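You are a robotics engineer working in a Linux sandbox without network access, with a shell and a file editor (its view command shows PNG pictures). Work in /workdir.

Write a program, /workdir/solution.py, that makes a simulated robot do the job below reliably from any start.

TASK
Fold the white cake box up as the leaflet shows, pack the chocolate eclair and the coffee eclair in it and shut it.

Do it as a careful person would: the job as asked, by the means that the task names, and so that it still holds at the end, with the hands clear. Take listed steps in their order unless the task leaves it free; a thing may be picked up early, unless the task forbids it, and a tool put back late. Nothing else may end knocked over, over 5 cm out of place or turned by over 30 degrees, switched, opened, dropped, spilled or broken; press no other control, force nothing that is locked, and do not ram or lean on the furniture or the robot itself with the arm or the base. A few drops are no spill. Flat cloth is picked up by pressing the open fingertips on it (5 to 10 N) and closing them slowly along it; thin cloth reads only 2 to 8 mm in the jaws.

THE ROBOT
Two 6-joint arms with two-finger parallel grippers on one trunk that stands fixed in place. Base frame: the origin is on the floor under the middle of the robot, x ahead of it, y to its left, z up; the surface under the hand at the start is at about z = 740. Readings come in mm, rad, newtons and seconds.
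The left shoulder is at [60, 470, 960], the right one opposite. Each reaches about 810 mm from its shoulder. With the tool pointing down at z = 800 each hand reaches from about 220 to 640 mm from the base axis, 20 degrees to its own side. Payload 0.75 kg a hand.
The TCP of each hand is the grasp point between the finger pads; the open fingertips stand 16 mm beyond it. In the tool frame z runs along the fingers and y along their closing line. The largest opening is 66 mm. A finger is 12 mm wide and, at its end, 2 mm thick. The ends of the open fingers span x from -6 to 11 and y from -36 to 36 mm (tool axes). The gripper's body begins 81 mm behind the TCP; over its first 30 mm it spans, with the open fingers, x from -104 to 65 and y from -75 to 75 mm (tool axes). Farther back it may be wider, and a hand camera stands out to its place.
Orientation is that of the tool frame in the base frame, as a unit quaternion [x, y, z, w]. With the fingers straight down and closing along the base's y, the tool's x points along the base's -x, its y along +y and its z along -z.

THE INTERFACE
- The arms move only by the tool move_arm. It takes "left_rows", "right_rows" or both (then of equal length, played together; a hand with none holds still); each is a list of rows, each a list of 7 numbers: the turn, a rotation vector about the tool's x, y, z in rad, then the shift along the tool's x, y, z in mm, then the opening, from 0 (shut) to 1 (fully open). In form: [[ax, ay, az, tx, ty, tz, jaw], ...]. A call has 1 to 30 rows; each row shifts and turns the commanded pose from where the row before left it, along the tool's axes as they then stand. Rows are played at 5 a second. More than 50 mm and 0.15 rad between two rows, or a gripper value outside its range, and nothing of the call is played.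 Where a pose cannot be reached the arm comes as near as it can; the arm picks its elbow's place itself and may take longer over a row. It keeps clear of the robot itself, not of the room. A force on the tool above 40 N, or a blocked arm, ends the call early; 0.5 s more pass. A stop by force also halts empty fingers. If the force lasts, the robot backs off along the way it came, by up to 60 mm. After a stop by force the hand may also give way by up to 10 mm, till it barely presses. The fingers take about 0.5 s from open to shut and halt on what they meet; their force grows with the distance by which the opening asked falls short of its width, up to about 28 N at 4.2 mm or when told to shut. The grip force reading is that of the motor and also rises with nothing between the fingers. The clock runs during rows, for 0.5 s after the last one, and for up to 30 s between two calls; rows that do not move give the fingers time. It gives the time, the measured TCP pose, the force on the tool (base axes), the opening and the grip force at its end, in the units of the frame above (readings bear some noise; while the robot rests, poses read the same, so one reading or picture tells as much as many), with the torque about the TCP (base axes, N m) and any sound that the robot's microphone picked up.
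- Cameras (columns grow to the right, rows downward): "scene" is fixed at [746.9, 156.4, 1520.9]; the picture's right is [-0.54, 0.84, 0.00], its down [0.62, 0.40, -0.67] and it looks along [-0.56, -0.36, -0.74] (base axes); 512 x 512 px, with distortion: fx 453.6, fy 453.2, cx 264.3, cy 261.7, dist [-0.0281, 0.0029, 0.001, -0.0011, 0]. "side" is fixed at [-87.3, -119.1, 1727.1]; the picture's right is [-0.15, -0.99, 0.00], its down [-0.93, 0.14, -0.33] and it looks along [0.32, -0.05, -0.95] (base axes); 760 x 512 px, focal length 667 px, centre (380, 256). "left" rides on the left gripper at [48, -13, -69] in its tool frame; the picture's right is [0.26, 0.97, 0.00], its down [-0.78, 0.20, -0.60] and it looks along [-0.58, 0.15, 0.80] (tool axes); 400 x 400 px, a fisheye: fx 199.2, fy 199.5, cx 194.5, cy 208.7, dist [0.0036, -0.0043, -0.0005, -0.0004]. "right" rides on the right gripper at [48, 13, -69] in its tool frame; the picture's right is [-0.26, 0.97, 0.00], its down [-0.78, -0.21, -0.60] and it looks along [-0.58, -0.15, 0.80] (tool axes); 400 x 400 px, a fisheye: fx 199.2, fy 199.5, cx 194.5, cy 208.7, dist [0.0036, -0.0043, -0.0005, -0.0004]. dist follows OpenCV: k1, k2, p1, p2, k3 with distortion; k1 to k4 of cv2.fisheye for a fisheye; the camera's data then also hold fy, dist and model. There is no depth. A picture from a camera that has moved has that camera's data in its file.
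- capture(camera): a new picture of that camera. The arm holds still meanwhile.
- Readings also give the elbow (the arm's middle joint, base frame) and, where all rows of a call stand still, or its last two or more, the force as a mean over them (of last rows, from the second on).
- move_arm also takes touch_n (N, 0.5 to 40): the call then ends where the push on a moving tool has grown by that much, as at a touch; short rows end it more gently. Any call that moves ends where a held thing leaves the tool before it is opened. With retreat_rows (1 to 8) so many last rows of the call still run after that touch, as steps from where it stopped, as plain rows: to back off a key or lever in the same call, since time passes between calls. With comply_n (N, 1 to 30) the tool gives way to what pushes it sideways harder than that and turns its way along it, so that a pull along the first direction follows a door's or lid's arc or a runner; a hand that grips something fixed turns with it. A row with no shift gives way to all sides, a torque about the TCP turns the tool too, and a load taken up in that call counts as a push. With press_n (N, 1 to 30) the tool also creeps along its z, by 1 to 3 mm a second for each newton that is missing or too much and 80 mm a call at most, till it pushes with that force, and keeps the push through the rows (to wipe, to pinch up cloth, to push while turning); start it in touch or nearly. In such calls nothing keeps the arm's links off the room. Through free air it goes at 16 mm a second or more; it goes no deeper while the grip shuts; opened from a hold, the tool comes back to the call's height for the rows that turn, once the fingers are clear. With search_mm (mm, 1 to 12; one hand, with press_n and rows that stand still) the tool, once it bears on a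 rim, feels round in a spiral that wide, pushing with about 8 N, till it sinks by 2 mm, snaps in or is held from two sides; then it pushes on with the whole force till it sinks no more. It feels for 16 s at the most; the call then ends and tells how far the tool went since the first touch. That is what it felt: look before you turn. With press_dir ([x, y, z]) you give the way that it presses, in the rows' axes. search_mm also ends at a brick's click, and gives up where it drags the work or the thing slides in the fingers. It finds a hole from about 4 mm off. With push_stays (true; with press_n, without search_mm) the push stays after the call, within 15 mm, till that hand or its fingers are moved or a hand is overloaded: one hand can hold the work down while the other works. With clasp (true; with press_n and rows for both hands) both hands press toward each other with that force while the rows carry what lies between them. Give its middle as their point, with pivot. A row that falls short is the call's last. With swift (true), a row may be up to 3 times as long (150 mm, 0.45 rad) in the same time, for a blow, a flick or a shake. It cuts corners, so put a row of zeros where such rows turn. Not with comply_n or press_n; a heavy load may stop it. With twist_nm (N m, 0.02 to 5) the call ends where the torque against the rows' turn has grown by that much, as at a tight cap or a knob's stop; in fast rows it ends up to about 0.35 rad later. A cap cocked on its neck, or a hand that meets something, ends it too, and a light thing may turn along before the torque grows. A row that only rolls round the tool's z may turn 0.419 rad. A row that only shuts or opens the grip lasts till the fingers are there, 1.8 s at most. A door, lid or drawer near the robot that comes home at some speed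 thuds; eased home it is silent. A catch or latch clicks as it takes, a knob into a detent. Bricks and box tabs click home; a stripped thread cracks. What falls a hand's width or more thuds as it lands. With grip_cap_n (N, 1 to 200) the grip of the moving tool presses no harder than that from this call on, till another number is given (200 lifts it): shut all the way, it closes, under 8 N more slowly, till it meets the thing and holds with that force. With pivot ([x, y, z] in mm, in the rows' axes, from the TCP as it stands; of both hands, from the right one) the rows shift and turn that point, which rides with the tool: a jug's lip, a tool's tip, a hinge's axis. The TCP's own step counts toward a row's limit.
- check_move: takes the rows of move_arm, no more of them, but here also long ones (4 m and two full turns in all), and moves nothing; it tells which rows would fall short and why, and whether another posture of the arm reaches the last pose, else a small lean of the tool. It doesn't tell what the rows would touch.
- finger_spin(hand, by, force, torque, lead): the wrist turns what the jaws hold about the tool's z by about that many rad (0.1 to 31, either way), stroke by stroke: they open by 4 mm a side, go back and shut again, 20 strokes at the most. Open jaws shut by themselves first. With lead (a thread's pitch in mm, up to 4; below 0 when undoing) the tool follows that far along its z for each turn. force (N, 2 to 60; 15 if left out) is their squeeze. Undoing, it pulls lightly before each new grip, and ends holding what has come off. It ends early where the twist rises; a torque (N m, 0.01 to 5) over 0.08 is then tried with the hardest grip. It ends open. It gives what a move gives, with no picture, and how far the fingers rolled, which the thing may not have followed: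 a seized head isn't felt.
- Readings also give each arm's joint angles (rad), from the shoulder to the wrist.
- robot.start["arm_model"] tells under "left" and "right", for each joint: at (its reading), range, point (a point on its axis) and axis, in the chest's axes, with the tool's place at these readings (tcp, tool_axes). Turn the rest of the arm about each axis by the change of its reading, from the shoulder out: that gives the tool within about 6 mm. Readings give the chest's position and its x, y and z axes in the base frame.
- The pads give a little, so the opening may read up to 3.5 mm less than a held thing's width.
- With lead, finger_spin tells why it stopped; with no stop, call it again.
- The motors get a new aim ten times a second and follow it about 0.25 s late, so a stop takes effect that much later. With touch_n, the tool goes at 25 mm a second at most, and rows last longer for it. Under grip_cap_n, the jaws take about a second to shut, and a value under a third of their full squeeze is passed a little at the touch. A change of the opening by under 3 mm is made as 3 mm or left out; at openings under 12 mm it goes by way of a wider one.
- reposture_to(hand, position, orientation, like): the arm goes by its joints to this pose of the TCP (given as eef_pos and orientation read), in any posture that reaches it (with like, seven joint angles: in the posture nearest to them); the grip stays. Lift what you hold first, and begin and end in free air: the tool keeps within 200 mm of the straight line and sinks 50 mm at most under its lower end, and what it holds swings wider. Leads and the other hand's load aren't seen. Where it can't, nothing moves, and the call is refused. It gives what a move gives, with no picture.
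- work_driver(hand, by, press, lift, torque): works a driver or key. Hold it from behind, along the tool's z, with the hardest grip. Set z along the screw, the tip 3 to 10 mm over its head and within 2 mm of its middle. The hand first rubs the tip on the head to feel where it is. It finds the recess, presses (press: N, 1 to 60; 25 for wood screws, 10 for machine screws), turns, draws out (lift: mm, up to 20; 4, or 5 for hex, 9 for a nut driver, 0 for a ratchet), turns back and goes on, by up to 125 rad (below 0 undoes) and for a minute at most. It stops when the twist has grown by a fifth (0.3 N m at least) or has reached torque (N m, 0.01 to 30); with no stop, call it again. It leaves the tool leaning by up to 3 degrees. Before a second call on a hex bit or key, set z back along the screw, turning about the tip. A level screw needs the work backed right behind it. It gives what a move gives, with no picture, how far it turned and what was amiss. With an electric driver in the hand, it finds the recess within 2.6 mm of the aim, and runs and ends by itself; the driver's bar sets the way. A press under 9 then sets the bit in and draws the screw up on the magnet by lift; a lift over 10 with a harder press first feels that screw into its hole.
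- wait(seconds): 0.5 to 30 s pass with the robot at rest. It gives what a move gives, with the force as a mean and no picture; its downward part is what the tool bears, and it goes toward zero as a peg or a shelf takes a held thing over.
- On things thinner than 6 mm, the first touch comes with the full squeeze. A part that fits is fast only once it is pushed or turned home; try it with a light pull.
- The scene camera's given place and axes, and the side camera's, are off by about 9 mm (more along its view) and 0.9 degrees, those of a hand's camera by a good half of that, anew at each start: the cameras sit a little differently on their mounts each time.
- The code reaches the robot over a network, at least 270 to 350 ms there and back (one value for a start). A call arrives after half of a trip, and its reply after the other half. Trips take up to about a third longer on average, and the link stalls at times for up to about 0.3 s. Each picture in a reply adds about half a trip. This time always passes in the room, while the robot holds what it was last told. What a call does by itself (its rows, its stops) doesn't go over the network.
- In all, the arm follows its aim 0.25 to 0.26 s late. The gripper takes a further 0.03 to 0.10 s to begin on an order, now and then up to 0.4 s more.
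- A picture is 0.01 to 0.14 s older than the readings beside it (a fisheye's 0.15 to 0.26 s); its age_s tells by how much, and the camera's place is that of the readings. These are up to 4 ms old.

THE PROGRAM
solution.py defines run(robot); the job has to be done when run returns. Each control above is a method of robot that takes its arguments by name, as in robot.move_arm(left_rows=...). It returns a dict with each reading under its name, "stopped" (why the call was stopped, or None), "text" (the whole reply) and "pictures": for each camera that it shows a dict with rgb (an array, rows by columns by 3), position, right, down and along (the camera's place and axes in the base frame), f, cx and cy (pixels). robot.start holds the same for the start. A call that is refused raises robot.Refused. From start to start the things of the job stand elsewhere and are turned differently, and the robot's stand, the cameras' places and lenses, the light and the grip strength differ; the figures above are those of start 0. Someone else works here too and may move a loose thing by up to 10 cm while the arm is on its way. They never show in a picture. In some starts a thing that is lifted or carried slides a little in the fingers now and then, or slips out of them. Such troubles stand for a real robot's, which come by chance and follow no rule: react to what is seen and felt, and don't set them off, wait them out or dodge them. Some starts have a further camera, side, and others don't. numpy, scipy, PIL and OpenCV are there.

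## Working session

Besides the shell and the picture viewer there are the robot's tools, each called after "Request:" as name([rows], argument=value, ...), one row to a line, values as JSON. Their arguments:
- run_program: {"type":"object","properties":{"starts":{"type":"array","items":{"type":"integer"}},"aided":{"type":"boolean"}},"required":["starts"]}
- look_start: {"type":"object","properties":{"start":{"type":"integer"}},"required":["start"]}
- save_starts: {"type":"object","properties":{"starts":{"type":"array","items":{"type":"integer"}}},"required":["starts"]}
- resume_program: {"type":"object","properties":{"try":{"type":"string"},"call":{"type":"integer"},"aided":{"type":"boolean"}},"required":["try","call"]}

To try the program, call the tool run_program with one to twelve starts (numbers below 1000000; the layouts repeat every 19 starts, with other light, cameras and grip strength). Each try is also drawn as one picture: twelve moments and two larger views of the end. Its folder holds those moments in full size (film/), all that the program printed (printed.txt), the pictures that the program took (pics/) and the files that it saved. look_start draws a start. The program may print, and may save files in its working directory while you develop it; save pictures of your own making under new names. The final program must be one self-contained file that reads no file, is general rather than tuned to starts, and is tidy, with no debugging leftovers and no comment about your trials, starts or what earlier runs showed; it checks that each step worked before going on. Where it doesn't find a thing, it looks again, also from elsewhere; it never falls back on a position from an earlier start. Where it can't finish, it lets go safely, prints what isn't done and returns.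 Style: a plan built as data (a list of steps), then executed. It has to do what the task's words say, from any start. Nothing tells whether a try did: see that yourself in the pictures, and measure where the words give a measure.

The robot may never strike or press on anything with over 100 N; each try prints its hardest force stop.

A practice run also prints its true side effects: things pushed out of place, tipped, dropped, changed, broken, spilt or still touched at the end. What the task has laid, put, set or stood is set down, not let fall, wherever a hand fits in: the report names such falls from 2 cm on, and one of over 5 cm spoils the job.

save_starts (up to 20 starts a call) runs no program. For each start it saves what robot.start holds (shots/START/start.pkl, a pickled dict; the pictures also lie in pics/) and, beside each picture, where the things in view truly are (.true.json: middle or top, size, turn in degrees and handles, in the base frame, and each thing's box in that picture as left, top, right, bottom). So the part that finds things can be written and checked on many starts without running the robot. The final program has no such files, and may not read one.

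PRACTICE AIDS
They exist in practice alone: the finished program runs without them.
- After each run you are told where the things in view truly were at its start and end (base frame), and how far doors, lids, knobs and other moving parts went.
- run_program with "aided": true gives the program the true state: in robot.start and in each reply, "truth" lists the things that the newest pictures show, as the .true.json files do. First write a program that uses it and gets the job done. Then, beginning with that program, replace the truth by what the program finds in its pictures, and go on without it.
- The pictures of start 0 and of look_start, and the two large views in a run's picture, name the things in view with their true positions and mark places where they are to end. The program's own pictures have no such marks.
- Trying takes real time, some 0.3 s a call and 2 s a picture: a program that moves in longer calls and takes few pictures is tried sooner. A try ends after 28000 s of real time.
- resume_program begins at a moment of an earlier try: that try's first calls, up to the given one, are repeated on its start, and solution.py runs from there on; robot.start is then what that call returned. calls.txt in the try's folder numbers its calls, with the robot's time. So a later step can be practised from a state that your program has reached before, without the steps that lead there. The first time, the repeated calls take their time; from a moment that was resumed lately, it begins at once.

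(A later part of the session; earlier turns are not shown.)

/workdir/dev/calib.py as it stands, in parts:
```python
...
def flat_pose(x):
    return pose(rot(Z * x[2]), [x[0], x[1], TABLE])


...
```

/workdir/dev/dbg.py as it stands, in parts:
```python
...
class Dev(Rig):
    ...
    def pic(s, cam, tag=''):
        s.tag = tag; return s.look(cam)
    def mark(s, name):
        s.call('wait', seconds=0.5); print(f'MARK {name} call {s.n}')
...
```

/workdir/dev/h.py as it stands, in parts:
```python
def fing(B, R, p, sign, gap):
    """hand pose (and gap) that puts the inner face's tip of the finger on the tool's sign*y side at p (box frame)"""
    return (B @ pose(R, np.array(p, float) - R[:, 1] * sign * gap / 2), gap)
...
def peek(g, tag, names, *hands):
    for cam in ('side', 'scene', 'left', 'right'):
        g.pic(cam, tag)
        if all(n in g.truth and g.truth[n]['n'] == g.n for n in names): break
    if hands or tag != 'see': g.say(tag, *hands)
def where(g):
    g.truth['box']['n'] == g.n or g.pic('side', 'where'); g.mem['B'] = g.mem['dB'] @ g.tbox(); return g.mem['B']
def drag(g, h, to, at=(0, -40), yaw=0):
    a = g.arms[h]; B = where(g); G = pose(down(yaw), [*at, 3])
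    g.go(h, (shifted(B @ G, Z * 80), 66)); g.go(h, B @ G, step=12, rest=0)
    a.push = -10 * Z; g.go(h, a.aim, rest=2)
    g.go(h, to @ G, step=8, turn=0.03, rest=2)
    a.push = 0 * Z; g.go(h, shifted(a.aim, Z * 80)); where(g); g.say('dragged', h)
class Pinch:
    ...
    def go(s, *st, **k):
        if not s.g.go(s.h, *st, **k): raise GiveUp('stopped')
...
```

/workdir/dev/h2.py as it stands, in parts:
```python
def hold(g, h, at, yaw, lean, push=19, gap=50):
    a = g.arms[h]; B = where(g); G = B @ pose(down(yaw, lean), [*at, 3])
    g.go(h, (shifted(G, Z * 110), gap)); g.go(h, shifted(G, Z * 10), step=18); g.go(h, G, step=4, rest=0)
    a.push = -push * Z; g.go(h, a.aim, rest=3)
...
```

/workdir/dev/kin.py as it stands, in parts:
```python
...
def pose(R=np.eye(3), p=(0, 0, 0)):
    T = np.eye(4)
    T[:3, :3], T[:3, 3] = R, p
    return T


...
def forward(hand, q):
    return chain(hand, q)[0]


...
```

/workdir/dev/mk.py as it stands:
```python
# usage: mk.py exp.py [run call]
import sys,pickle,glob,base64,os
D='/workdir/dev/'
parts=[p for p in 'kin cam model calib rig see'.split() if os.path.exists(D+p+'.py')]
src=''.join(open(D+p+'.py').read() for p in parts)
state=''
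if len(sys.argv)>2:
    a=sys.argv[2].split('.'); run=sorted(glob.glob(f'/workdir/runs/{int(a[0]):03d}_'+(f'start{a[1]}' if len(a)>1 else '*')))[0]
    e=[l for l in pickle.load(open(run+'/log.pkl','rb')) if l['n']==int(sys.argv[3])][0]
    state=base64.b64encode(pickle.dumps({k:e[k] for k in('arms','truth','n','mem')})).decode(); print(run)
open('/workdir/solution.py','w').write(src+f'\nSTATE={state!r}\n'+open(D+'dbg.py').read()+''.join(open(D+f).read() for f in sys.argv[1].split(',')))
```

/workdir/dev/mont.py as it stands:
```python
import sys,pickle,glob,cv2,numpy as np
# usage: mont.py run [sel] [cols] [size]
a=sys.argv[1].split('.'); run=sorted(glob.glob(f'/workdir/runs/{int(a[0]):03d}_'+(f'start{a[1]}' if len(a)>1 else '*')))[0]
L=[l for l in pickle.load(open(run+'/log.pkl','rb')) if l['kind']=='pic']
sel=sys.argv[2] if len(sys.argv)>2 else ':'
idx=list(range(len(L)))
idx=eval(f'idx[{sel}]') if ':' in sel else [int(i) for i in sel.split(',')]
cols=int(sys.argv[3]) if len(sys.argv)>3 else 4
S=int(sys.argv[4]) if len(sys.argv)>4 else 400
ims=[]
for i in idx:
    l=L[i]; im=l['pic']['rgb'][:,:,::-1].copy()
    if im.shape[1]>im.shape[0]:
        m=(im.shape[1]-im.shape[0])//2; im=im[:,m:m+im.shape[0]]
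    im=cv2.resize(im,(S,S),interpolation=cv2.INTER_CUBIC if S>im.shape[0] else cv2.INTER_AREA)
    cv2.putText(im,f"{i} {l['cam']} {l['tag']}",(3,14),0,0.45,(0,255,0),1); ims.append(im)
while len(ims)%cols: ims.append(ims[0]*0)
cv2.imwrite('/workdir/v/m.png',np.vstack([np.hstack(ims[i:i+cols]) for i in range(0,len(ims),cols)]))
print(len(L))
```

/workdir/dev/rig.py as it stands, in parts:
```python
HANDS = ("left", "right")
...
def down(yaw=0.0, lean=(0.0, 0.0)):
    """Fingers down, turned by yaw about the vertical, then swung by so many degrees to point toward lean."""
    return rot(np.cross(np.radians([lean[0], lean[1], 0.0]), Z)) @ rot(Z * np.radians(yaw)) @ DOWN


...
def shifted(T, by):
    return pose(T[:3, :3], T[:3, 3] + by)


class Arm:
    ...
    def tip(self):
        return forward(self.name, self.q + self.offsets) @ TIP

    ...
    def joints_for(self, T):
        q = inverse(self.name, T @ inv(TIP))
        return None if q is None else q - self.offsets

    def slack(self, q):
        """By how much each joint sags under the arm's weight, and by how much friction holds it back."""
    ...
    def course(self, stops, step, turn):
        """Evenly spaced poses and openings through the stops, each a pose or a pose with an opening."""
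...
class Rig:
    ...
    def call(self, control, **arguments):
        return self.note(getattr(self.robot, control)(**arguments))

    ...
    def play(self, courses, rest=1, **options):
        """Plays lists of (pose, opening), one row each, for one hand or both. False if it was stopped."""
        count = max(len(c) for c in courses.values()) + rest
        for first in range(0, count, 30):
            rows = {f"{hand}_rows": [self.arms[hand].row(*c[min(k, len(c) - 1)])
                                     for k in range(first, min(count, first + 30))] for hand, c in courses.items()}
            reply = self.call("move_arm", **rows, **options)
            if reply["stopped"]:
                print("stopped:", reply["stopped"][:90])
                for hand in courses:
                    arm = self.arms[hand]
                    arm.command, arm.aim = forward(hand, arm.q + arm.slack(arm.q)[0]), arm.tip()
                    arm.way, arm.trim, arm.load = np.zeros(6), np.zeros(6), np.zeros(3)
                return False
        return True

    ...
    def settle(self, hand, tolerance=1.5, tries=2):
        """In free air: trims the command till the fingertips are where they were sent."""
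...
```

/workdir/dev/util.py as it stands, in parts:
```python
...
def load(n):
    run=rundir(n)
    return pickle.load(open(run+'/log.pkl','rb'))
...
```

Request:
resume_program(try="032_start2", call=240, aided=true)

```text
start 2: the program ran to its end; ended at 674 s after 50 calls; force stops 0; side effects: none; picture: runs/035_start2/film.png
truly, at the start (base frame, mm): white cake box middle [349.0, -236.0, 741.0], turned -177.0 degrees; chocolate eclair middle [478.0, 201.0, 756.0], turned -105.0 degrees; white cake box inside top [349.0, -238.0, 743.0], turned -177.0 degrees; coffee eclair middle [458.0, 127.0, 756.0], turned -105.0 degrees; white cake box left side middle [455.0, -230.0, 741.0], turned to 0.0 degrees (shut 90.0, open 0.0); white cake box left back ear middle [461.0, -341.0, 741.0], turned to 0.0 degrees (shut 90.0, open 0.0); white cake box back wall middle [355.0, -347.0, 741.0], turned to -0.0 degrees (shut 90.0, open 0.0); white cake box left front ear middle [448.0, -118.0, 741.0], turned to -0.0 degrees (shut 90.0, open 0.0); cake box leaflet middle [674.0, -267.0, 873.0], turned -89.0 degrees; white cake box front wall middle [343.0, -125.0, 741.0], turned to -0.0 degrees (shut 90.0, open 0.0); small baking tray middle [468.0, 164.0, 745.0], turned -105.0 degrees; white cake box right side middle [243.0, -242.0, 741.0], turned to 0.0 degrees (shut 90.0, open 0.0); white cake box left lid wing middle [457.0, -451.0, 741.0], turned to 0.0 degrees (shut 90.0, open 0.0); white cake box wall top middle [341.0, -97.0, 741.0], turned to -0.0 degrees (shut 90.0, open 0.0); white cake box right back ear middle [249.0, -352.0, 741.0], turned to 0.0 degrees (shut 90.0, open 0.0); white cake box lid middle [361.0, -453.0, 741.0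], turned to 0.0 degrees (shut 90.0, open 0.0)
truly, at the end (base frame, mm): white cake box middle [375.0, -254.0, 742.0], turned -171.0 degrees; chocolate eclair middle [478.0, 201.0, 756.0], turned -105.0 degrees; white cake box inside top [375.0, -256.0, 743.0], turned -171.0 degrees; coffee eclair middle [458.0, 127.0, 756.0], turned -105.0 degrees; white cake box inner wall middle [351.0, -94.0, 756.0], turned to 33.9 degrees (shut 90.0, open 0.0); white cake box wall top middle [354.0, -116.0, 742.0], turned to 2.6 degrees (shut 90.0, open 0.0); white cake box front wall middle [358.0, -144.0, 742.0], turned to -0.8 degrees (shut 90.0, open 0.0); white cake box left front ear middle [417.0, -156.0, 769.0], turned to 74.0 degrees (shut 90.0, open 0.0); white cake box right front ear middle [301.0, -170.0, 772.0], turned to 67.9 degrees (shut 90.0, open 0.0); white cake box left side middle [458.0, -242.0, 766.0], turned to 84.6 degrees (shut 90.0, open 0.0); white cake box right side middle [289.0, -267.0, 766.0], turned to 76.9 degrees (shut 90.0, open 0.0); white cake box left back ear middle [445.0, -334.0, 768.0], turned to 77.3 degrees (shut 90.0, open 0.0); white cake box right back ear middle [328.0, -351.0, 771.0], turned to 77.7 degrees (shut 90.0, open 0.0); small baking tray middle [468.0, 164.0, 745.0], turned -105.0 degrees; white cake box back wall middle [391.0, -364.0, 742.0], turned to 0.1 degrees (shut 90.0, open 0.0); cake box leaflet middle [674.0, -267.0, 873.0], turned -89.0 degrees
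truly, parts that move: white cake box left side turns from 90 (shut) to 0 (open) degrees: 0 at the start, 0 to 84.9 on the way, 84.6 at the end; white cake box left back ear turns from 90 (shut) to 0 (open) degrees: 0 at the start, 0 to 78 on the way, 77.3 at the end; white cake box back wall turns from 90 (shut) to 0 (open) degrees: -0 at the start, -0.1 to 0.1 on the way, 0.1 at the end; white cake box left front ear turns from 90 (shut) to 0 (open) degrees: -0 at the start, -0 to 74.6 on the way, 74 at the end; white cake box front wall turns from 90 (shut) to 0 (open) degrees: -0 at the start, -1.1 to -0 on the way, -0.8 at the end; white cake box right side turns from 90 (shut) to 0 (open) degrees: 0 at the start, 0 to 76.9 on the way, 76.9 at the end; white cake box left lid wing turns from 90 (shut) to 0 (open) degrees: 0 at the start, 0 to 0.2 on the way, 0.2 at the end; white cake box wall top turns from 90 (shut) to 0 (open) degrees: -0 at the start, -0 to 16.3 on the way, 2.6 at the end
[244] state: | far back ear=78 far front ear=75 far side=85 near back ear=78 near front ear=69 near side=77 | 375,-208,741 7
[251] slid: r -2,153,-0 e -2,1,-2 w65.5 g1 F 6,9,9 | near front ear=68 | 375,-212,742 7
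[255] pick w58/65: r -0,151,14 e -0,-3,-3 w47.6 g0 F 6,5,7 | far front ear=74 inner=-1 top=2 | 375,-216,742 7
[257] state: |  | 375,-220,742 7
[264] slid: r -2,155,0 e -2,3,-2 w66.1 g0 F 9,12,5 |  | 375,-221,742 7
[268] pick w58/65: r -0,155,15 e -0,0,-2 w47.6 g7 F 7,6,5 | inner=18 top=16 | 375,-226,742 7
[270] state: | inner=5 top=3 | 375,-233,742 7
[278] r13 w52/55: r -0,152,19 e -0,2,0 w43.8 g12 F 3,3,14 | far back ear=77 inner=42 top=9 | 376,-240,741 8
[280] state: | front=-1 inner=20 top=3 | 375,-244,742 8
[287] r23 w47/52: r 0,151,18 e 0,2,-0 w38.6 g8 F 4,3,15 | front=0 inner=62 top=6 | 375,-250,742 8
MARK lifted call 290
```

```bash
cd /workdir && cat > dev/e9.py <<'E'
def main(g):
    for k in range(2):
        drag(g, 'right', flat_pose([365, -175, 0]), at=(0, -10), yaw=-90)
        if abs(g.mem['B'][1, 3] + 175) < 8: break
    hold(g, 'right', (0, -10), -90, (0, 25), push=20); g.mark('held')
    B = where(g); h = 'left'; a = g.arms[h]; u = 0; N = ['front', 'inner']
    def L(v, z, t, gap=0, lu=0, cmd=None):
        return fing(B, down(0, (lu, -t)), (u, v, z), 1, gap)[0], gap if cmd is None else cmd
    g.go(h, L(200, 80, 42)); g.go(h, L(195, 8, 42), step=14); g.settle(h)
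    for v, z, t in [(172, 8, 42), (155, 18, 42), (135, 30, 42), (112, 40, 42), (90, 42, 40)]:
        g.go(h, L(v, z, t), step=2, rest=4); peek(g, f'{v}', N, *HANDS)
    g.mark('front up')
    for v, z, t, w in [(89, 42, 40, 25), (88, 40, 35, 42), (88, 35, 25, 40), (88, 24, 15, 32), (88, 19, 8, 20), (88, 18, 3, 10)]:
        g.go(h, L(v, z, t, w, lu=8), step=1.5, turn=0.02, rest=5, grip_cap_n=200); peek(g, f'{t} {w}', N, *HANDS)
    g.mark('rolled')
E
python3 dev/mk.py prep.py,h.py,h2.py,e9.py 35 290
```

```text
/workdir/runs/035_start2
```

Request:
resume_program(try="035_start2", call=290, aided=true)

```text
start 2: the program ran to its end; ended at 754 s after 38 calls; force stops 0; side effects: cake box is still touched; picture: runs/036_start2/film.png
truly, at the start (base frame, mm): white cake box middle [349.0, -236.0, 741.0], turned -177.0 degrees; chocolate eclair middle [478.0, 201.0, 756.0], turned -105.0 degrees; white cake box inside top [349.0, -238.0, 743.0], turned -177.0 degrees; coffee eclair middle [458.0, 127.0, 756.0], turned -105.0 degrees; white cake box left side middle [455.0, -230.0, 741.0], turned to 0.0 degrees (shut 90.0, open 0.0); white cake box left back ear middle [461.0, -341.0, 741.0], turned to 0.0 degrees (shut 90.0, open 0.0); white cake box back wall middle [355.0, -347.0, 741.0], turned to -0.0 degrees (shut 90.0, open 0.0); white cake box left front ear middle [448.0, -118.0, 741.0], turned to -0.0 degrees (shut 90.0, open 0.0); cake box leaflet middle [674.0, -267.0, 873.0], turned -89.0 degrees; white cake box front wall middle [343.0, -125.0, 741.0], turned to -0.0 degrees (shut 90.0, open 0.0); small baking tray middle [468.0, 164.0, 745.0], turned -105.0 degrees; white cake box right side middle [243.0, -242.0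, 741.0], turned to 0.0 degrees (shut 90.0, open 0.0); white cake box left lid wing middle [457.0, -451.0, 741.0], turned to 0.0 degrees (shut 90.0, open 0.0); white cake box wall top middle [341.0, -97.0, 741.0], turned to -0.0 degrees (shut 90.0, open 0.0); white cake box right back ear middle [249.0, -352.0, 741.0], turned to 0.0 degrees (shut 90.0, open 0.0); white cake box lid middle [361.0, -453.0, 741.0], turned to 0.0 degrees (shut 90.0, open 0.0)
truly, at the end (base frame, mm): white cake box middle [378.0, -192.0, 741.0], turned -175.0 degrees; chocolate eclair middle [478.0, 201.0, 756.0], turned -105.0 degrees; white cake box inside top [378.0, -194.0, 743.0], turned -175.0 degrees; coffee eclair middle [458.0, 127.0, 756.0], turned -105.0 degrees; white cake box front wall middle [369.0, -81.0, 742.0], turned to 0.7 degrees (shut 90.0, open 0.0); white cake box left front ear middle [426.0, -97.0, 769.0], turned to 75.0 degrees (shut 90.0, open 0.0); white cake box right front ear middle [310.0, -103.0, 771.0], turned to 68.6 degrees (shut 90.0, open 0.0); white cake box wall top middle [366.0, -53.0, 742.0], turned to 4.3 degrees (shut 90.0, open 0.0); white cake box inner wall middle [365.0, -40.0, 765.0], turned to 59.5 degrees (shut 90.0, open 0.0); white cake box right side middle [291.0, -199.0, 766.0], turned to 78.3 degrees (shut 90.0, open 0.0); white cake box right back ear middle [325.0, -286.0, 771.0], turned to 77.6 degrees (shut 90.0, open 0.0); white cake box left side middle [461.0, -185.0, 766.0], turned to 84.6 degrees (shut 90.0, open 0.0); white cake box back wall middle [387.0, -303.0, 741.0], turned to 0.2 degrees (shut 90.0, open 0.0); white cake box left back ear middle [442.0, -276.0, 768.0], turned to 77.2 degrees (shut 90.0, open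 0.0); white cake box lid middle [395.0, -409.0, 742.0], turned to -0.1 degrees (shut 90.0, open 0.0); white cake box right lid wing middle [300.0, -420.0, 742.0], turned to 0.1 degrees (shut 90.0, open 0.0)
truly, parts that move: white cake box left side turns from 90 (shut) to 0 (open) degrees: 0 at the start, 0 to 84.9 on the way, 84.6 at the end; white cake box left back ear turns from 90 (shut) to 0 (open) degrees: 0 at the start, 0 to 78 on the way, 77.2 at the end; white cake box back wall turns from 90 (shut) to 0 (open) degrees: -0 at the start, -0.1 to 0.2 on the way, 0.2 at the end; white cake box left front ear turns from 90 (shut) to 0 (open) degrees: -0 at the start, -0 to 75 on the way, 75 at the end; white cake box front wall turns from 90 (shut) to 0 (open) degrees: -0 at the start, -1.1 to 13.9 on the way, 0.7 at the end; white cake box right side turns from 90 (shut) to 0 (open) degrees: 0 at the start, 0 to 78.3 on the way, 78.3 at the end; white cake box left lid wing turns from 90 (shut) to 0 (open) degrees: 0 at the start, 0 to 0.2 on the way, 0.2 at the end; white cake box wall top turns from 90 (shut) to 0 (open) degrees: -0 at the start, -0 to 16.7 on the way, 4.3 at the end
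[296] dragged: r -6,3,81 e -1,1,-2 w63.8 g0 F -0,1,-8 | far back ear=77 far front ear=74 far side=85 inner=34 near back ear=78 near front ear=68 near side=77 top=3 | 377,-196,741 5
[301] dragged: r -4,1,82 e 1,1,-1 w63.8 g0 F -1,-1,-8 |  | 376,-194,741 5
MARK held call 306
[311] 172: l 0,172,8 e 0,-0,-0 w0.0 g25 F -5,7,5 r -0,-12,4 e 1,-0,1 w49.0 g0 F -6,-4,31 |  | 377,-192,741 5
[313] 155: l 4,157,17 e 4,2,-1 w0.0 g25 F -6,10,6 r -0,-12,4 e 1,-0,1 w49.0 g0 F -5,-4,30 | front=2 inner=46 top=9 | 377,-192,741 5
[315] 135: l 6,142,25 e 6,7,-5 w0.0 g24 F -5,14,6 r -0,-12,4 e 1,-0,1 w49.0 g0 F -5,-4,30 | front=10 inner=57 top=13 | 377,-192,741 5
[317] 112: l 9,118,37 e 9,6,-3 w0.0 g25 F -5,12,6 r -0,-12,4 e 1,-0,1 w49.0 g0 F -4,-3,30 | front=14 inner=101 top=17 | 377,-192,741 5
[319] 90: l 1,89,41 e 1,-1,-1 w0.0 g24 F -7,11,4 r -0,-12,4 e 1,-0,1 w49.0 g0 F -5,-3,29 | far front ear=75 front=1 inner=60 near front ear=69 near side=78 top=4 | 377,-192,741 5
MARK front up call 320
[322] 40 25: l -0,79,47 e 0,-1,-3 w25.2 g0 F 6,-10,-8 r -0,-12,4 e 1,-0,1 w49.0 g0 F -4,-4,30 |  | 378,-192,741 5
[324] 35 42: l -1,70,51 e -0,-1,-1 w41.8 g0 F -6,13,2 r -0,-12,4 e 1,0,1 w49.0 g0 F -2,-3,30 |  | 378,-192,741 5
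[326] 25 40: l 1,68,44 e 1,-2,0 w41.8 g0 F -7,17,4 r -0,-12,4 e 1,0,1 w49.0 g0 F -2,-3,30 |  | 378,-192,741 5
[328] 15 32: l 1,71,27 e 1,-2,-1 w32.8 g0 F -5,15,2 r 0,-12,4 e 1,0,1 w49.0 g0 F -3,-3,30 |  | 378,-192,741 5
GIVEUP the left hand cannot reach [ 363. -108.  765.]
```

```bash
cd /workdir && cat > dev/e9.py <<'E'
def main(g):
    B = where(g); h = 'left'; a = g.arms[h]; u = -10; N = ['front', 'inner']
    def L(v, z, t, gap=0, lu=0, cmd=None):
        return fing(B, down(0, (lu, -t)), (u, v, z), 1, gap)[0], gap if cmd is None else cmd
    arc = lambda d, r: (86.6 + r * np.cos(np.radians(d)) + 1.5 * np.sin(np.radians(d)), 1.5 + r * np.sin(np.radians(d)))
    g.go(h, L(192, 80, 45, 66)); g.go(h, L(192, 12, 45, 66), step=14); g.settle(h)
    g.go(h, L(188, 4, 45, 66), L(148, 4, 45, 66), step=3, rest=2); peek(g, 'under', N, *HANDS); d0 = 3
    for d1 in (20, 45, 70, 92):
        g.play({h: [L(*arc(d, 60 - d * 0.16), 45, 66) for d in np.arange(d0, d1 + 0.1, 2)]}, rest=3); d0 = d1; peek(g, f'{d1}', N, *HANDS)
    g.call('wait', seconds=8); peek(g, 'held', N, *HANDS); g.mark('front up')
    g.play({h: [L(*arc(d, 45), 45, 66) for d in np.arange(90, 40, -6)]}); g.go(h, L(150, 35, 45, 66), L(175, 45, 45, 66), step=8); peek(g, 'rest', N, *HANDS)
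    g.go(h, L(165, 40, 42, 0), L(135, 25, 42, 0), step=8, grip_cap_n=200)
    g.play({h: [L(*arc(d, 40), 42) for d in np.arange(40, 91, 3)]}, rest=3); peek(g, 'again', N, *HANDS); g.mark('again')
    for v, z, t, w, lu in [(88, 42, 42, 25, 0), (88, 40, 35, 42, 0), (88, 35, 25, 40, 5), (88, 24, 15, 32, 12), (88, 19, 10, 20, 18), (88, 18, 6, 10, 22)]:
        g.go(h, L(v, z, t, w, lu=lu), step=1.5, turn=0.02, rest=5); peek(g, f'{t} {w}', N, *HANDS)
    g.mark('rolled')
E
python3 dev/mk.py prep.py,h.py,h2.py,e9.py 36 306
```

```text
/workdir/runs/036_start2
```

Request:
resume_program(try="036_start2", call=306, aided=true)

```text
start 2: the program ran to its end; ended at 789 s after 37 calls; force stops 0; side effects: cake box is still touched; cake box front is still touched; cake box roll is still touched; picture: runs/037_start2/film.png
truly, at the start (base frame, mm): white cake box middle [349.0, -236.0, 741.0], turned -177.0 degrees; chocolate eclair middle [478.0, 201.0, 756.0], turned -105.0 degrees; white cake box inside top [349.0, -238.0, 743.0], turned -177.0 degrees; coffee eclair middle [458.0, 127.0, 756.0], turned -105.0 degrees; white cake box left side middle [455.0, -230.0, 741.0], turned to 0.0 degrees (shut 90.0, open 0.0); white cake box left back ear middle [461.0, -341.0, 741.0], turned to 0.0 degrees (shut 90.0, open 0.0); white cake box back wall middle [355.0, -347.0, 741.0], turned to -0.0 degrees (shut 90.0, open 0.0); white cake box left front ear middle [448.0, -118.0, 741.0], turned to -0.0 degrees (shut 90.0, open 0.0); cake box leaflet middle [674.0, -267.0, 873.0], turned -89.0 degrees; white cake box front wall middle [343.0, -125.0, 741.0], turned to -0.0 degrees (shut 90.0, open 0.0); small baking tray middle [468.0,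 164.0, 745.0], turned -105.0 degrees; white cake box right side middle [243.0, -242.0, 741.0], turned to 0.0 degrees (shut 90.0, open 0.0); white cake box left lid wing middle [457.0, -451.0, 741.0], turned to 0.0 degrees (shut 90.0, open 0.0); white cake box wall top middle [341.0, -97.0, 741.0], turned to -0.0 degrees (shut 90.0, open 0.0); white cake box right back ear middle [249.0, -352.0, 741.0], turned to 0.0 degrees (shut 90.0, open 0.0); white cake box lid middle [361.0, -453.0, 741.0], turned to 0.0 degrees (shut 90.0, open 0.0)
truly, at the end (base frame, mm): white cake box middle [381.0, -194.0, 741.0], turned -177.0 degrees; chocolate eclair middle [478.0, 201.0, 756.0], turned -105.0 degrees; white cake box inside top [381.0, -196.0, 743.0], turned -177.0 degrees; coffee eclair middle [458.0, 127.0, 756.0], turned -105.0 degrees; white cake box wall top middle [377.0, -123.0, 792.0], turned to 5.0 degrees (shut 90.0, open 0.0); white cake box inner wall middle [378.0, -145.0, 808.0], turned to 34.3 degrees (shut 90.0, open 0.0); white cake box front wall middle [376.0, -115.0, 765.0], turned to 106.8 degrees (shut 90.0, open 0.0); white cake box right front ear middle [299.0, -134.0, 775.0], turned to 126.9 degrees (shut 90.0, open 0.0); white cake box left front ear middle [455.0, -124.0, 775.0], turned to 127.3 degrees (shut 90.0, open 0.0); white cake box back wall middle [388.0, -306.0, 741.0], turned to 0.2 degrees (shut 90.0, open 0.0); white cake box right side middle [285.0, -200.0, 761.0], turned to 52.5 degrees (shut 90.0, open 0.0); white cake box right back ear middle [312.0, -288.0, 777.0], turned to 77.5 degrees (shut 90.0, open 0.0); white cake box left side middle [477.0, -189.0, 761.0], turned to 52.7 degrees (shut 90.0, open 0.0); white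 cake box left back ear middle [461.0, -279.0, 777.0], turned to 77.2 degrees (shut 90.0, open 0.0); white cake box lid middle [394.0, -411.0, 742.0], turned to -0.2 degrees (shut 90.0, open 0.0); white cake box right lid wing middle [299.0, -420.0, 742.0], turned to 0.1 degrees (shut 90.0, open 0.0)
truly, parts that move: white cake box left side turns from 90 (shut) to 0 (open) degrees: 0 at the start, 0 to 84.6 on the way, 52.7 at the end; white cake box left back ear turns from 90 (shut) to 0 (open) degrees: 0 at the start, 0 to 77.3 on the way, 77.2 at the end; white cake box back wall turns from 90 (shut) to 0 (open) degrees: -0 at the start, -0 to 0.2 on the way, 0.2 at the end; white cake box left front ear turns from 90 (shut) to 0 (open) degrees: -0 at the start, -0 to 157.8 on the way, 127.3 at the end; white cake box front wall turns from 90 (shut) to 0 (open) degrees: -0 at the start, -0.8 to 120 on the way, 106.8 at the end; white cake box right side turns from 90 (shut) to 0 (open) degrees: 0 at the start, 0 to 76.9 on the way, 52.5 at the end; white cake box left lid wing turns from 90 (shut) to 0 (open) degrees: 0 at the start, 0 to 0.2 on the way, 0.2 at the end; white cake box wall top turns from 90 (shut) to 0 (open) degrees: -0 at the start, -0 to 16.3 on the way, 5 at the end
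[312] under: l -8,126,27 e 2,1,-1 w63.5 g1 F -6,8,6 r -0,-12,4 e 1,-0,1 w49.0 g0 F -4,-4,30 | far back ear=77 far front ear=74 far side=85 inner=34 near back ear=78 near front ear=68 near side=77 top=4 | 377,-192,741 5
[314] 20: l -8,123,36 e 2,5,-8 w64.1 g1 F 2,-2,-10 r -0,-12,4 e 1,-0,1 w49.0 g0 F -4,-5,29 | front=7 top=6 | 377,-192,741 5
[316] 45: l -8,110,52 e 2,8,-9 w64.4 g2 F -7,15,3 r -0,-12,4 e 1,-0,1 w49.0 g0 F -3,-5,30 | front=21 inner=61 top=16 | 377,-192,741 5
[318] 70: l 2,88,69 e 12,6,-1 w63.8 g1 F -6,15,6 r -0,-12,4 e 1,-0,1 w49.0 g0 F -3,-5,31 | far front ear=81 far side=78 front=59 inner=36 near front ear=78 near side=73 top=8 | 378,-192,741 5
[320] 92: l 1,65,78 e 11,2,8 w65.5 g0 F -6,13,9 r -0,-12,4 e 1,-0,1 w49.0 g0 F -4,-4,30 | far front ear=88 front=85 inner=35 near front ear=88 top=7 | 378,-192,741 5
[322] held: l -0,64,78 e 10,1,8 w65.5 g0 F -3,8,8 r 0,-12,4 e 1,-0,1 w49.0 g0 F -3,-5,30 | front=86 | 378,-192,741 5
MARK front up call 323
[326] rest: l -10,153,65 e 0,1,-3 w66.1 g0 F 7,-11,-8 r 0,-12,4 e 1,-0,1 w49.0 g0 F -4,-5,30 | far front ear=75 front=40 near front ear=69 top=6 | 378,-192,741 5
[329] again: l -5,93,40 e 5,3,-2 w0.0 g23 F -7,14,6 r 1,-12,4 e 2,0,1 w49.0 g0 F -4,-5,30 | far front ear=87 far side=77 front=79 near front ear=86 near side=72 | 378,-192,741 5
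MARK again call 330
[332] 42 25: l -2,90,39 e 8,12,-12 w23.8 g0 F -8,18,2 r 1,-12,4 e 2,0,1 w49.0 g0 F -3,-4,28 | far front ear=115 far side=76 front=95 inner=34 near front ear=107 top=5 | 378,-192,741 5
[334] 35 42: l 1,88,34 e 11,17,-18 w40.6 g0 F -11,25,-0 r 3,-14,4 e 4,-2,1 w49.0 g0 F -3,-5,28 | far front ear=149 far side=65 front=107 near front ear=149 near side=65 | 380,-194,741 4
[336] 25 40: l 4,82,35 e 14,12,-8 w40.9 g0 F -9,26,3 r 4,-15,4 e 5,-3,1 w49.0 g0 F -3,-5,30 | far front ear=154 far side=54 front=115 near front ear=154 near side=54 | 381,-195,741 3
[338] 15 32: l 5,76,38 e 16,3,10 w33.6 g0 F -3,15,8 r 4,-15,4 e 5,-3,1 w49.0 g0 F -3,-4,29 | far front ear=158 far side=48 front=120 near front ear=158 near side=48 | 381,-195,741 3
[340] 10 20: l 6,72,42 e 16,-6,22 w20.3 g2 F -2,11,13 r 3,-14,4 e 4,-2,1 w49.0 g0 F -3,-4,28 | far front ear=149 far side=49 front=116 near front ear=149 near side=49 | 381,-195,741 3
[342] 6 10: l 6,74,48 e 16,-9,30 w9.9 g2 F -1,10,15 r 3,-14,4 e 4,-2,1 w49.0 g0 F -3,-5,28 | far front ear=127 far side=53 front=107 near front ear=127 near side=52 | 381,-194,741 3
MARK rolled call 343
```

```bash
cd /workdir && cat >> dev/h2.py <<'E'
def follow(g, h, poses, chunk=7, gain=0.6, limit=0.03, **k):
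    a = g.arms[h]
    for i in range(0, len(poses), chunk):
        if not g.play({h: poses[i:i + chunk]}, rest=1, **k): return False
        a.trim = np.clip(a.trim + gain * (a.joints_for(a.aim) - a.q), -limit, limit)
    return True
E
cat > dev/e9.py <<'E'
def main(g):
    B = where(g); h = 'left'; a = g.arms[h]; u = -15; N = ['front', 'inner']
    def U(v, z, t, gap, lu=0): return fing(B, down(0, (lu, -t)), (u, v, z), -1, gap)
    g.go(h, U(150, 115, 30, 48)); g.go(h, U(145, 72, 30, 48), step=10); g.settle(h)
    for v, z, t, w, lu in [(100, 80, 30, 48, 0), (66, 78, 28, 48, 0), (50, 56, 22, 46, 5), (52, 38, 18, 38, 10), (60, 26, 14, 29, 14), (70, 20, 10, 18, 18), (78, 18, 6, 8, 22)]:
        follow(g, h, a.course([U(v, z, t, w, lu)], 2, 0.02), grip_cap_n=200); g.go(h, a.aim, rest=5); peek(g, f'{t} {w}', N, *HANDS)
    g.pic('left'); g.pic('right'); g.pic('scene')
    g.mark('rolled')
E
python3 dev/mk.py prep.py,h.py,h2.py,e9.py 37 326
```

```text
/workdir/runs/037_start2
```

Request:
resume_program(try="037_start2", call=326, aided=true)

```text
start 2: the program ran to its end; ended at 812 s after 36 calls; force stops 1, the hardest at 40 N; side effects: cake box is still touched; cake box front is still touched; cake box inner is still touched; picture: runs/038_start2/film.png
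truly, at the start (base frame, mm): white cake box middle [349.0, -236.0, 741.0], turned -177.0 degrees; chocolate eclair middle [478.0, 201.0, 756.0], turned -105.0 degrees; white cake box inside top [349.0, -238.0, 743.0], turned -177.0 degrees; coffee eclair middle [458.0, 127.0, 756.0], turned -105.0 degrees; white cake box left side middle [455.0, -230.0, 741.0], turned to 0.0 degrees (shut 90.0, open 0.0); white cake box left back ear middle [461.0, -341.0, 741.0], turned to 0.0 degrees (shut 90.0, open 0.0); white cake box back wall middle [355.0, -347.0, 741.0], turned to -0.0 degrees (shut 90.0, open 0.0); white cake box left front ear middle [448.0, -118.0, 741.0], turned to -0.0 degrees (shut 90.0, open 0.0); cake box leaflet middle [674.0, -267.0, 873.0], turned -89.0 degrees; white cake box front wall middle [343.0, -125.0, 741.0], turned to -0.0 degrees (shut 90.0, open 0.0); small baking tray middle [468.0, 164.0, 745.0], turned -105.0 degrees; white cake box right side middle [243.0, -242.0, 741.0], turned to 0.0 degrees (shut 90.0, open 0.0); white cake box left lid wing middle [457.0, -451.0, 741.0], turned to 0.0 degrees (shut 90.0, open 0.0); white cake box wall top middle [341.0, -97.0, 741.0], turned to -0.0 degrees (shut 90.0, open 0.0); white cake box right back ear middle [249.0, -352.0, 741.0], turned to 0.0 degrees (shut 90.0, open 0.0); white cake box lid middle [361.0, -453.0, 741.0], turned to 0.0 degrees (shut 90.0, open 0.0)
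truly, at the end (base frame, mm): white cake box middle [379.0, -186.0, 746.0], turned -175.0 degrees; chocolate eclair middle [478.0, 201.0, 756.0], turned -105.0 degrees; white cake box inside top [379.0, -188.0, 747.0], turned -175.0 degrees; coffee eclair middle [458.0, 127.0, 756.0], turned -105.0 degrees; white cake box front wall middle [371.0, -100.0, 771.0], turned to 90.5 degrees (shut 90.0, open 0.0); white cake box inner wall middle [371.0, -107.0, 775.0], turned to 119.8 degrees (shut 90.0, open 0.0); white cake box right front ear middle [318.0, -109.0, 772.0], turned to 90.0 degrees (shut 90.0, open 0.0); white cake box wall top middle [371.0, -104.0, 797.0], turned to 59.6 degrees (shut 90.0, open 0.0); white cake box left front ear middle [424.0, -99.0, 772.0], turned to 90.0 degrees (shut 90.0, open 0.0); white cake box right side middle [297.0, -194.0, 770.0], turned to 87.9 degrees (shut 90.0, open 0.0); white cake box right back ear middle [332.0, -280.0, 770.0], turned to 77.5 degrees (shut 90.0, open 0.0); white cake box left side middle [461.0, -179.0, 770.0], turned to 87.9 degrees (shut 90.0, open 0.0); white cake box left back ear middle [442.0, -270.0, 770.0], turned to 77.2 degrees (shut 90.0, open 0.0); white cake box back wall middle [389.0, -297.0, 744.0], turned to 0.0 degrees (shut 90.0, open 0.0); white cake box lid middle [399.0, -402.0, 743.0], turned to 0.2 degrees (shut 90.0, open 0.0); white cake box right lid wing middle [304.0, -415.0, 743.0], turned to 0.1 degrees (shut 90.0, open 0.0)
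truly, parts that move: white cake box left side turns from 90 (shut) to 0 (open) degrees: 0 at the start, 0 to 87.9 on the way, 87.9 at the end; white cake box left back ear turns from 90 (shut) to 0 (open) degrees: 0 at the start, 0 to 77.3 on the way, 77.2 at the end; white cake box back wall turns from 90 (shut) to 0 (open) degrees: -0 at the start, -0 to 1.6 on the way, 0 at the end; white cake box left front ear turns from 90 (shut) to 0 (open) degrees: -0 at the start, -0 to 93.8 on the way, 90 at the end; white cake box front wall turns from 90 (shut) to 0 (open) degrees: -0 at the start, -0 to 91.3 on the way, 90.5 at the end; white cake box right side turns from 90 (shut) to 0 (open) degrees: 0 at the start, 0 to 87.9 on the way, 87.9 at the end; white cake box left lid wing turns from 90 (shut) to 0 (open) degrees: 0 at the start, 0 to 0 on the way, 0 at the end; white cake box wall top turns from 90 (shut) to 0 (open) degrees: -0 at the start, -0 to 59.6 on the way, 59.6 at the end
[336] 30 48: l -14,121,68 e 1,-0,0 w47.8 g0 F -7,12,3 r -0,-12,4 e 2,0,1 w49.0 g0 F -3,-3,29 | far back ear=77 far front ear=82 far side=77 front=65 inner=38 near back ear=78 near front ear=80 near side=73 top=6 | 378,-192,741 5
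[341] 28 48: l -14,87,67 e 1,0,0 w47.8 g0 F -3,9,3 r 0,-11,4 e 2,0,1 w49.0 g0 F -3,-3,29 | far front ear=88 front=86 inner=42 near front ear=88 top=8 | 378,-192,741 5
[345] 22 46: l -13,70,51 e 2,-1,3 w45.2 g1 F -6,17,7 r -0,-11,4 e 2,0,1 w49.0 g1 F -3,-4,29 | far front ear=93 far side=78 front=91 inner=67 near front ear=100 near side=77 top=15 | 378,-192,741 5
[349] 18 38: l -11,67,40 e 3,-4,8 w39.1 g0 F -2,8,20 r 0,-12,4 e 2,0,1 w49.0 g0 F -3,-4,29 | far front ear=91 far side=81 inner=97 near front ear=92 near side=82 top=14 | 379,-192,741 5
[352] 14 29: l -12,71,24 e 2,-3,1 w29.9 g4 F 1,1,15 r 0,-12,4 e 2,0,1 w49.0 g0 F -3,-3,30 | far front ear=90 far side=85 front=90 inner=114 near front ear=90 near side=85 top=28 | 379,-192,741 4
stopped: stopped in row 6 (left hand): the held thing left the tool; the commanded pose is now the 
[355] 10 18: l -17,79,8 e -0,1,-1 w17.7 g3 F -3,12,0 r 0,-10,5 e 3,1,2 w49.0 g0 F 3,1,1 | far side=87 inner=122 near side=87 top=46 | 379,-191,741 5
stopped: stopped in row 3 (left hand): the force on the tool passed its limit at 40 N (the readings
[358] 6 8: l -16,84,16 e 0,0,0 w10.7 g12 F 2,-9,-2 r 1,-7,9 e 4,5,6 w49.0 g0 F 2,1,1 | far side=88 inner=120 near side=88 top=59 | 379,-186,746 5 t1
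MARK rolled call 362
```

```bash
cd /workdir && python3 - <<'E'
exec(open('dev/util.py').read())
for l in load(38):
    if l['n'] in (353,354,356,357) and 'text' in l: print(l['n'], '\n'.join(x for x in l['text'].split('\n') if not x.startswith(('truth','chest','left_j','right_j','left_el','right_el')))[:900])
E
python3 dev/mont.py 38 -3: 3 500
```

```text
353 time_s: 801.8
left_eef_pos: [345.9, -115.7, 767.6]
left_orientation: [-0.07, 0.981, -0.12, 0.134]
left_wrist_force: [3.3, -8.7, 0.4]
left_ft_torque: [0.19, 0.17, 0.07]
left_grip_width: 19.4
left_finger_force: 1.5
right_eef_pos: [367.7, -208.4, 753.4]
right_orientation: [0.623, 0.758, 0.138, -0.133]
right_wrist_force: [2.2, 0.4, 1.0]
right_ft_torque: [-0.07, 0.13, 0.16]
right_grip_width: 49.0
right_finger_force: 0.1
left joints allow a turn about the tool's z of: [4.363, -1.571]
stopped in row 6 (left hand): the held thing left the tool; the commanded pose is now the measured one
354 time_s: 803.8
left_eef_pos: [346.0, -115.0, 767.6]
left_orientation: [-0.07, 0.982, -0.119, 0.132]
left_wrist_force: [-4.3, 11.7, 0.2]
left_mean force: [-4.77, 11.29, 0.13]
left_ft_torque: [-0.23, -0.21, -0.06]
left_grip_width: 17.7
left_finger_force: 3.2
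right_eef_pos: [367.8, -208.4, 753.5]
right_orientation: [0.624, 0.758, 0.138, -0.133]
right_wrist_force: [2.8, 0.9, 1.2]
right_mean force: [2.41, 1.12, 1.4]
right_ft_torque: [0.0, 0.23, 0.18]
right_grip_width: 49.0
right_finger_force: 0.2
left joints allow a turn about the tool's z of: [4.363, -1.571]
356 time_s: 806.6
left_eef_pos: [341.2, -110.3, 765.7]
left_orientation: [-0.061, 0.983, -0.075, 0.157]
left_wrist_force: [-8.8, 23.5, 1.4]
left_ft_torque: [-0.14, 0.16, -0.03]
left_grip_width: 9.9
left_finger_force: 11.1
right_eef_pos: [366.0, -205.5, 753.6]
right_orientation: [0.622, 0.759, 0.139, -0.134]
right_wrist_force: [-0.5, 2.9, 1.7]
right_ft_torque: [0.0, 0.1, 0.08]
right_grip_width: 49.0
right_finger_force: 0.1
left joints allow a turn about the tool's z of: [4.363, -1.571]
357 time_s: 808.0
left_eef_pos: [343.8, -110.5, 772.7]
left_orientation: [-0.057, 0.983, -0.072, 0.16]
left_wrist_force: [3.0, -8.7, -1.5]
left_mean force: [-12.61, 32.32, 4.41]
left_ft_torque: [0.15, 0.12, 0.01]
left_grip_width: 10.7
left_finger_force: 12.0
right_eef_pos: [368.0, -204.5, 757.2]
right_orientation: [0.624, 0.756, 0.144, -0.134]
right_wrist_force: [2.3, 1.6, 0.8]
right_mean force: [-2.25, 0.6, 7.75]
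right_ft_torque: [-0.02, 0.2, 0.17]
right_grip_width: 49.0
right_finger_force: 0.0
left joints allow a turn about the tool's z of: [4.363, -1.571]
stops so far: 1, the hardest at 40 N
stopped in row 3 (left hand): the force on the tool passed its limit at 40 N (the readings are from after the stop); the commanded pose is now the measured one
11
```

View /workdir/v/m.png

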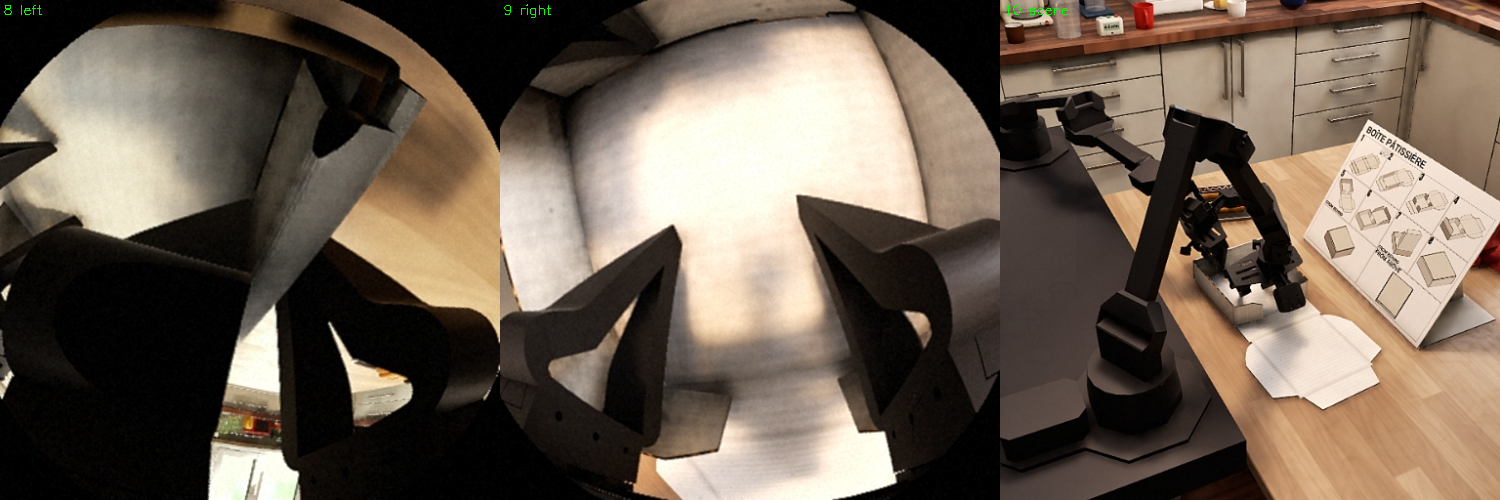

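```bash
cd /workdir && python3 - <<'E'
s=open('dev/rig.py').read()
s=s.replace('''                for hand in courses:
                    arm = self.arms[hand]
''','''                for hand, arm in self.arms.items():
''')
open('dev/rig.py','w').write(s)
E
cat > dev/e9.py <<'E'
def main(g):
    B = where(g); h = 'left'; a = g.arms[h]; N = ['front', 'inner']
    r = g.arms['right']; r.push = 0 * Z; r.load = 0 * Z; r.command, r.aim = forward('right', r.q + r.slack(r.q)[0]), r.tip()
    a.command, a.aim = forward(h, a.q + a.slack(a.q)[0]), a.tip(); a.trim *= 0
    g.go('right', shifted(r.aim, [0, -30, 40]))
    a.push = -5 * Z
    g.go(h, (a.aim, 8), rest=20); peek(g, 'wait', N, *HANDS)
    for w in (12, 15, 18, 22, 30):
        g.go(h, (a.aim, w), rest=10); peek(g, f'{w}', N, *HANDS)
E
python3 dev/mk.py prep.py,h.py,h2.py,e9.py 38 362
```

```text
/workdir/runs/038_start2
```

Request:
resume_program(try="038_start2", call=362, aided=true)

```text
start 2: the program ran to its end; ended at 839 s after 14 calls; force stops 1, the hardest at 40 N; side effects: cake box inner is still touched; picture: runs/039_start2/film.png
truly, at the start (base frame, mm): white cake box middle [349.0, -236.0, 741.0], turned -177.0 degrees; chocolate eclair middle [478.0, 201.0, 756.0], turned -105.0 degrees; white cake box inside top [349.0, -238.0, 743.0], turned -177.0 degrees; coffee eclair middle [458.0, 127.0, 756.0], turned -105.0 degrees; white cake box left side middle [455.0, -230.0, 741.0], turned to 0.0 degrees (shut 90.0, open 0.0); white cake box left back ear middle [461.0, -341.0, 741.0], turned to 0.0 degrees (shut 90.0, open 0.0); white cake box back wall middle [355.0, -347.0, 741.0], turned to -0.0 degrees (shut 90.0, open 0.0); white cake box left front ear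 middle [448.0, -118.0, 741.0], turned to -0.0 degrees (shut 90.0, open 0.0); cake box leaflet middle [674.0, -267.0, 873.0], turned -89.0 degrees; white cake box front wall middle [343.0, -125.0, 741.0], turned to -0.0 degrees (shut 90.0, open 0.0); small baking tray middle [468.0, 164.0, 745.0], turned -105.0 degrees; white cake box right side middle [243.0, -242.0, 741.0], turned to 0.0 degrees (shut 90.0, open 0.0); white cake box left lid wing middle [457.0, -451.0, 741.0], turned to 0.0 degrees (shut 90.0, open 0.0); white cake box wall top middle [341.0, -97.0, 741.0], turned to -0.0 degrees (shut 90.0, open 0.0); white cake box right back ear middle [249.0, -352.0, 741.0], turned to 0.0 degrees (shut 90.0, open 0.0); white cake box lid middle [361.0, -453.0, 741.0], turned to 0.0 degrees (shut 90.0, open 0.0)
truly, at the end (base frame, mm): white cake box middle [376.0, -178.0, 741.0], turned -175.0 degrees; chocolate eclair middle [478.0, 201.0, 756.0], turned -105.0 degrees; white cake box inside top [376.0, -180.0, 743.0], turned -175.0 degrees; coffee eclair middle [458.0, 127.0, 756.0], turned -105.0 degrees; white cake box inner wall middle [370.0, -107.0, 775.0], turned to 105.5 degrees (shut 90.0, open 0.0); white cake box front wall middle [369.0, -91.0, 766.0], turned to 88.0 degrees (shut 90.0, open 0.0); white cake box right front ear middle [316.0, -99.0, 767.0], turned to 89.4 degrees (shut 90.0, open 0.0); white cake box wall top middle [369.0, -92.0, 793.0], turned to 45.1 degrees (shut 90.0, open 0.0); white cake box right back ear middle [328.0, -271.0, 767.0], turned to 77.5 degrees (shut 90.0, open 0.0); white cake box left back ear middle [439.0, -262.0, 767.0], turned to 77.1 degrees (shut 90.0, open 0.0); white cake box left front ear middle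 [422.0, -90.0, 767.0], turned to 89.4 degrees (shut 90.0, open 0.0); white cake box back wall middle [385.0, -289.0, 742.0], turned to 0.0 degrees (shut 90.0, open 0.0); white cake box right side middle [294.0, -185.0, 766.0], turned to 87.7 degrees (shut 90.0, open 0.0); white cake box left side middle [458.0, -171.0, 766.0], turned to 87.7 degrees (shut 90.0, open 0.0); white cake box lid middle [394.0, -394.0, 742.0], turned to -0.1 degrees (shut 90.0, open 0.0); white cake box right lid wing middle [299.0, -406.0, 742.0], turned to 0.1 degrees (shut 90.0, open 0.0)
truly, parts that move: white cake box left side turns from 90 (shut) to 0 (open) degrees: 0 at the start, 0 to 87.9 on the way, 87.7 at the end; white cake box left back ear turns from 90 (shut) to 0 (open) degrees: 0 at the start, 0 to 77.2 on the way, 77.1 at the end; white cake box back wall turns from 90 (shut) to 0 (open) degrees: -0 at the start, -0.9 to 1.6 on the way, 0 at the end; white cake box left front ear turns from 90 (shut) to 0 (open) degrees: -0 at the start, -0 to 93.8 on the way, 89.4 at the end; white cake box front wall turns from 90 (shut) to 0 (open) degrees: -0 at the start, -0 to 91.3 on the way, 88 at the end; white cake box right side turns from 90 (shut) to 0 (open) degrees: 0 at the start, 0 to 87.9 on the way, 87.7 at the end; white cake box left lid wing turns from 90 (shut) to 0 (open) degrees: 0 at the start, 0 to 0 on the way, 0 at the end; white cake box wall top turns from 90 (shut) to 0 (open) degrees: -0 at the start, -0 to 60.5 on the way, 45.1 at the end
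[366] wait: l -20,81,15 e -1,2,1 w9.6 g8 F 0,0,2 r -4,-45,47 e -1,-2,-2 w49.0 g0 F 5,3,-6 | back=-1 far back ear=77 far front ear=90 far side=88 front=90 inner=119 near back ear=78 near front ear=90 near side=88 top=60 | 378,-185,747 5
[368] 12: l -20,79,17 e -1,0,3 w11.9 g3 F 1,-2,4 r -4,-44,47 e -1,-2,-2 w49.0 g0 F 4,3,-6 | back=0 inner=120 top=56 | 377,-185,747 5 t1
[370] 15: l -20,82,10 e -1,3,-4 w15.1 g1 F 3,-12,2 r -4,-44,48 e -1,-2,-1 w49.0 g0 F 3,1,-5 | inner=117 top=54 | 376,-182,741 5
[372] 18: l -20,80,16 e -1,1,2 w16.5 g1 F -5,16,4 r -4,-44,47 e -1,-2,-1 w49.0 g0 F 3,1,-4 | inner=118 lid=1 top=51 | 376,-182,744 5 t1
[374] 22: l -20,80,17 e -1,1,3 w20.3 g2 F -4,15,5 r -4,-44,48 e -1,-2,-1 w49.0 g0 F 3,1,-4 | inner=115 lid=0 top=48 | 376,-181,743 5 t1
[376] 30: l -20,80,16 e -0,1,2 w30.4 g0 F -3,10,4 r -4,-44,48 e -1,-2,-1 w49.0 g0 F 3,1,-4 | far front ear=89 front=88 inner=106 near front ear=89 top=45 | 376,-178,741 5
```

```bash
cd /workdir && cat > dev/e9.py <<'E'
def main(g):
    B = where(g); h = 'left'; a = g.arms[h]; N = ['front', 'inner']
    r = g.arms['right']
    g.go(h, (shifted(a.aim, -2 * Z), 5), rest=3); B = where(g); B = B @ pose(p=[0, 0, 0])
    P = lambda v, z: (B @ pose(down(0, (-10, 45)), [52, v, z]), 0)
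    g.go('right', shifted(r.aim, [0, -20, 70])); g.go('right', P(20, 100)); g.go('right', P(70, 68), step=12); g.settle('right'); peek(g, 'above', N, *HANDS)
    g.go('right', P(82, 64), P(82, 56), step=2)
    for f in (8, 16, 24, 30):
        r.push = -f * Z; g.go('right', r.aim, rest=10); peek(g, f'{f}', N, *HANDS)
    g.pic('right'); g.pic('left'); g.pic('scene')
    r.push = 0 * Z; g.go('right', r.aim, r.aim, r.aim, P(60, 80)); peek(g, 'off', N, *HANDS)
    a.push = 0 * Z; g.go(h, (a.aim, 30), rest=10); peek(g, 'open', N, *HANDS)
E
python3 dev/mk.py prep.py,h.py,h2.py,e9.py 39 366
```

```text
/workdir/runs/039_start2
```

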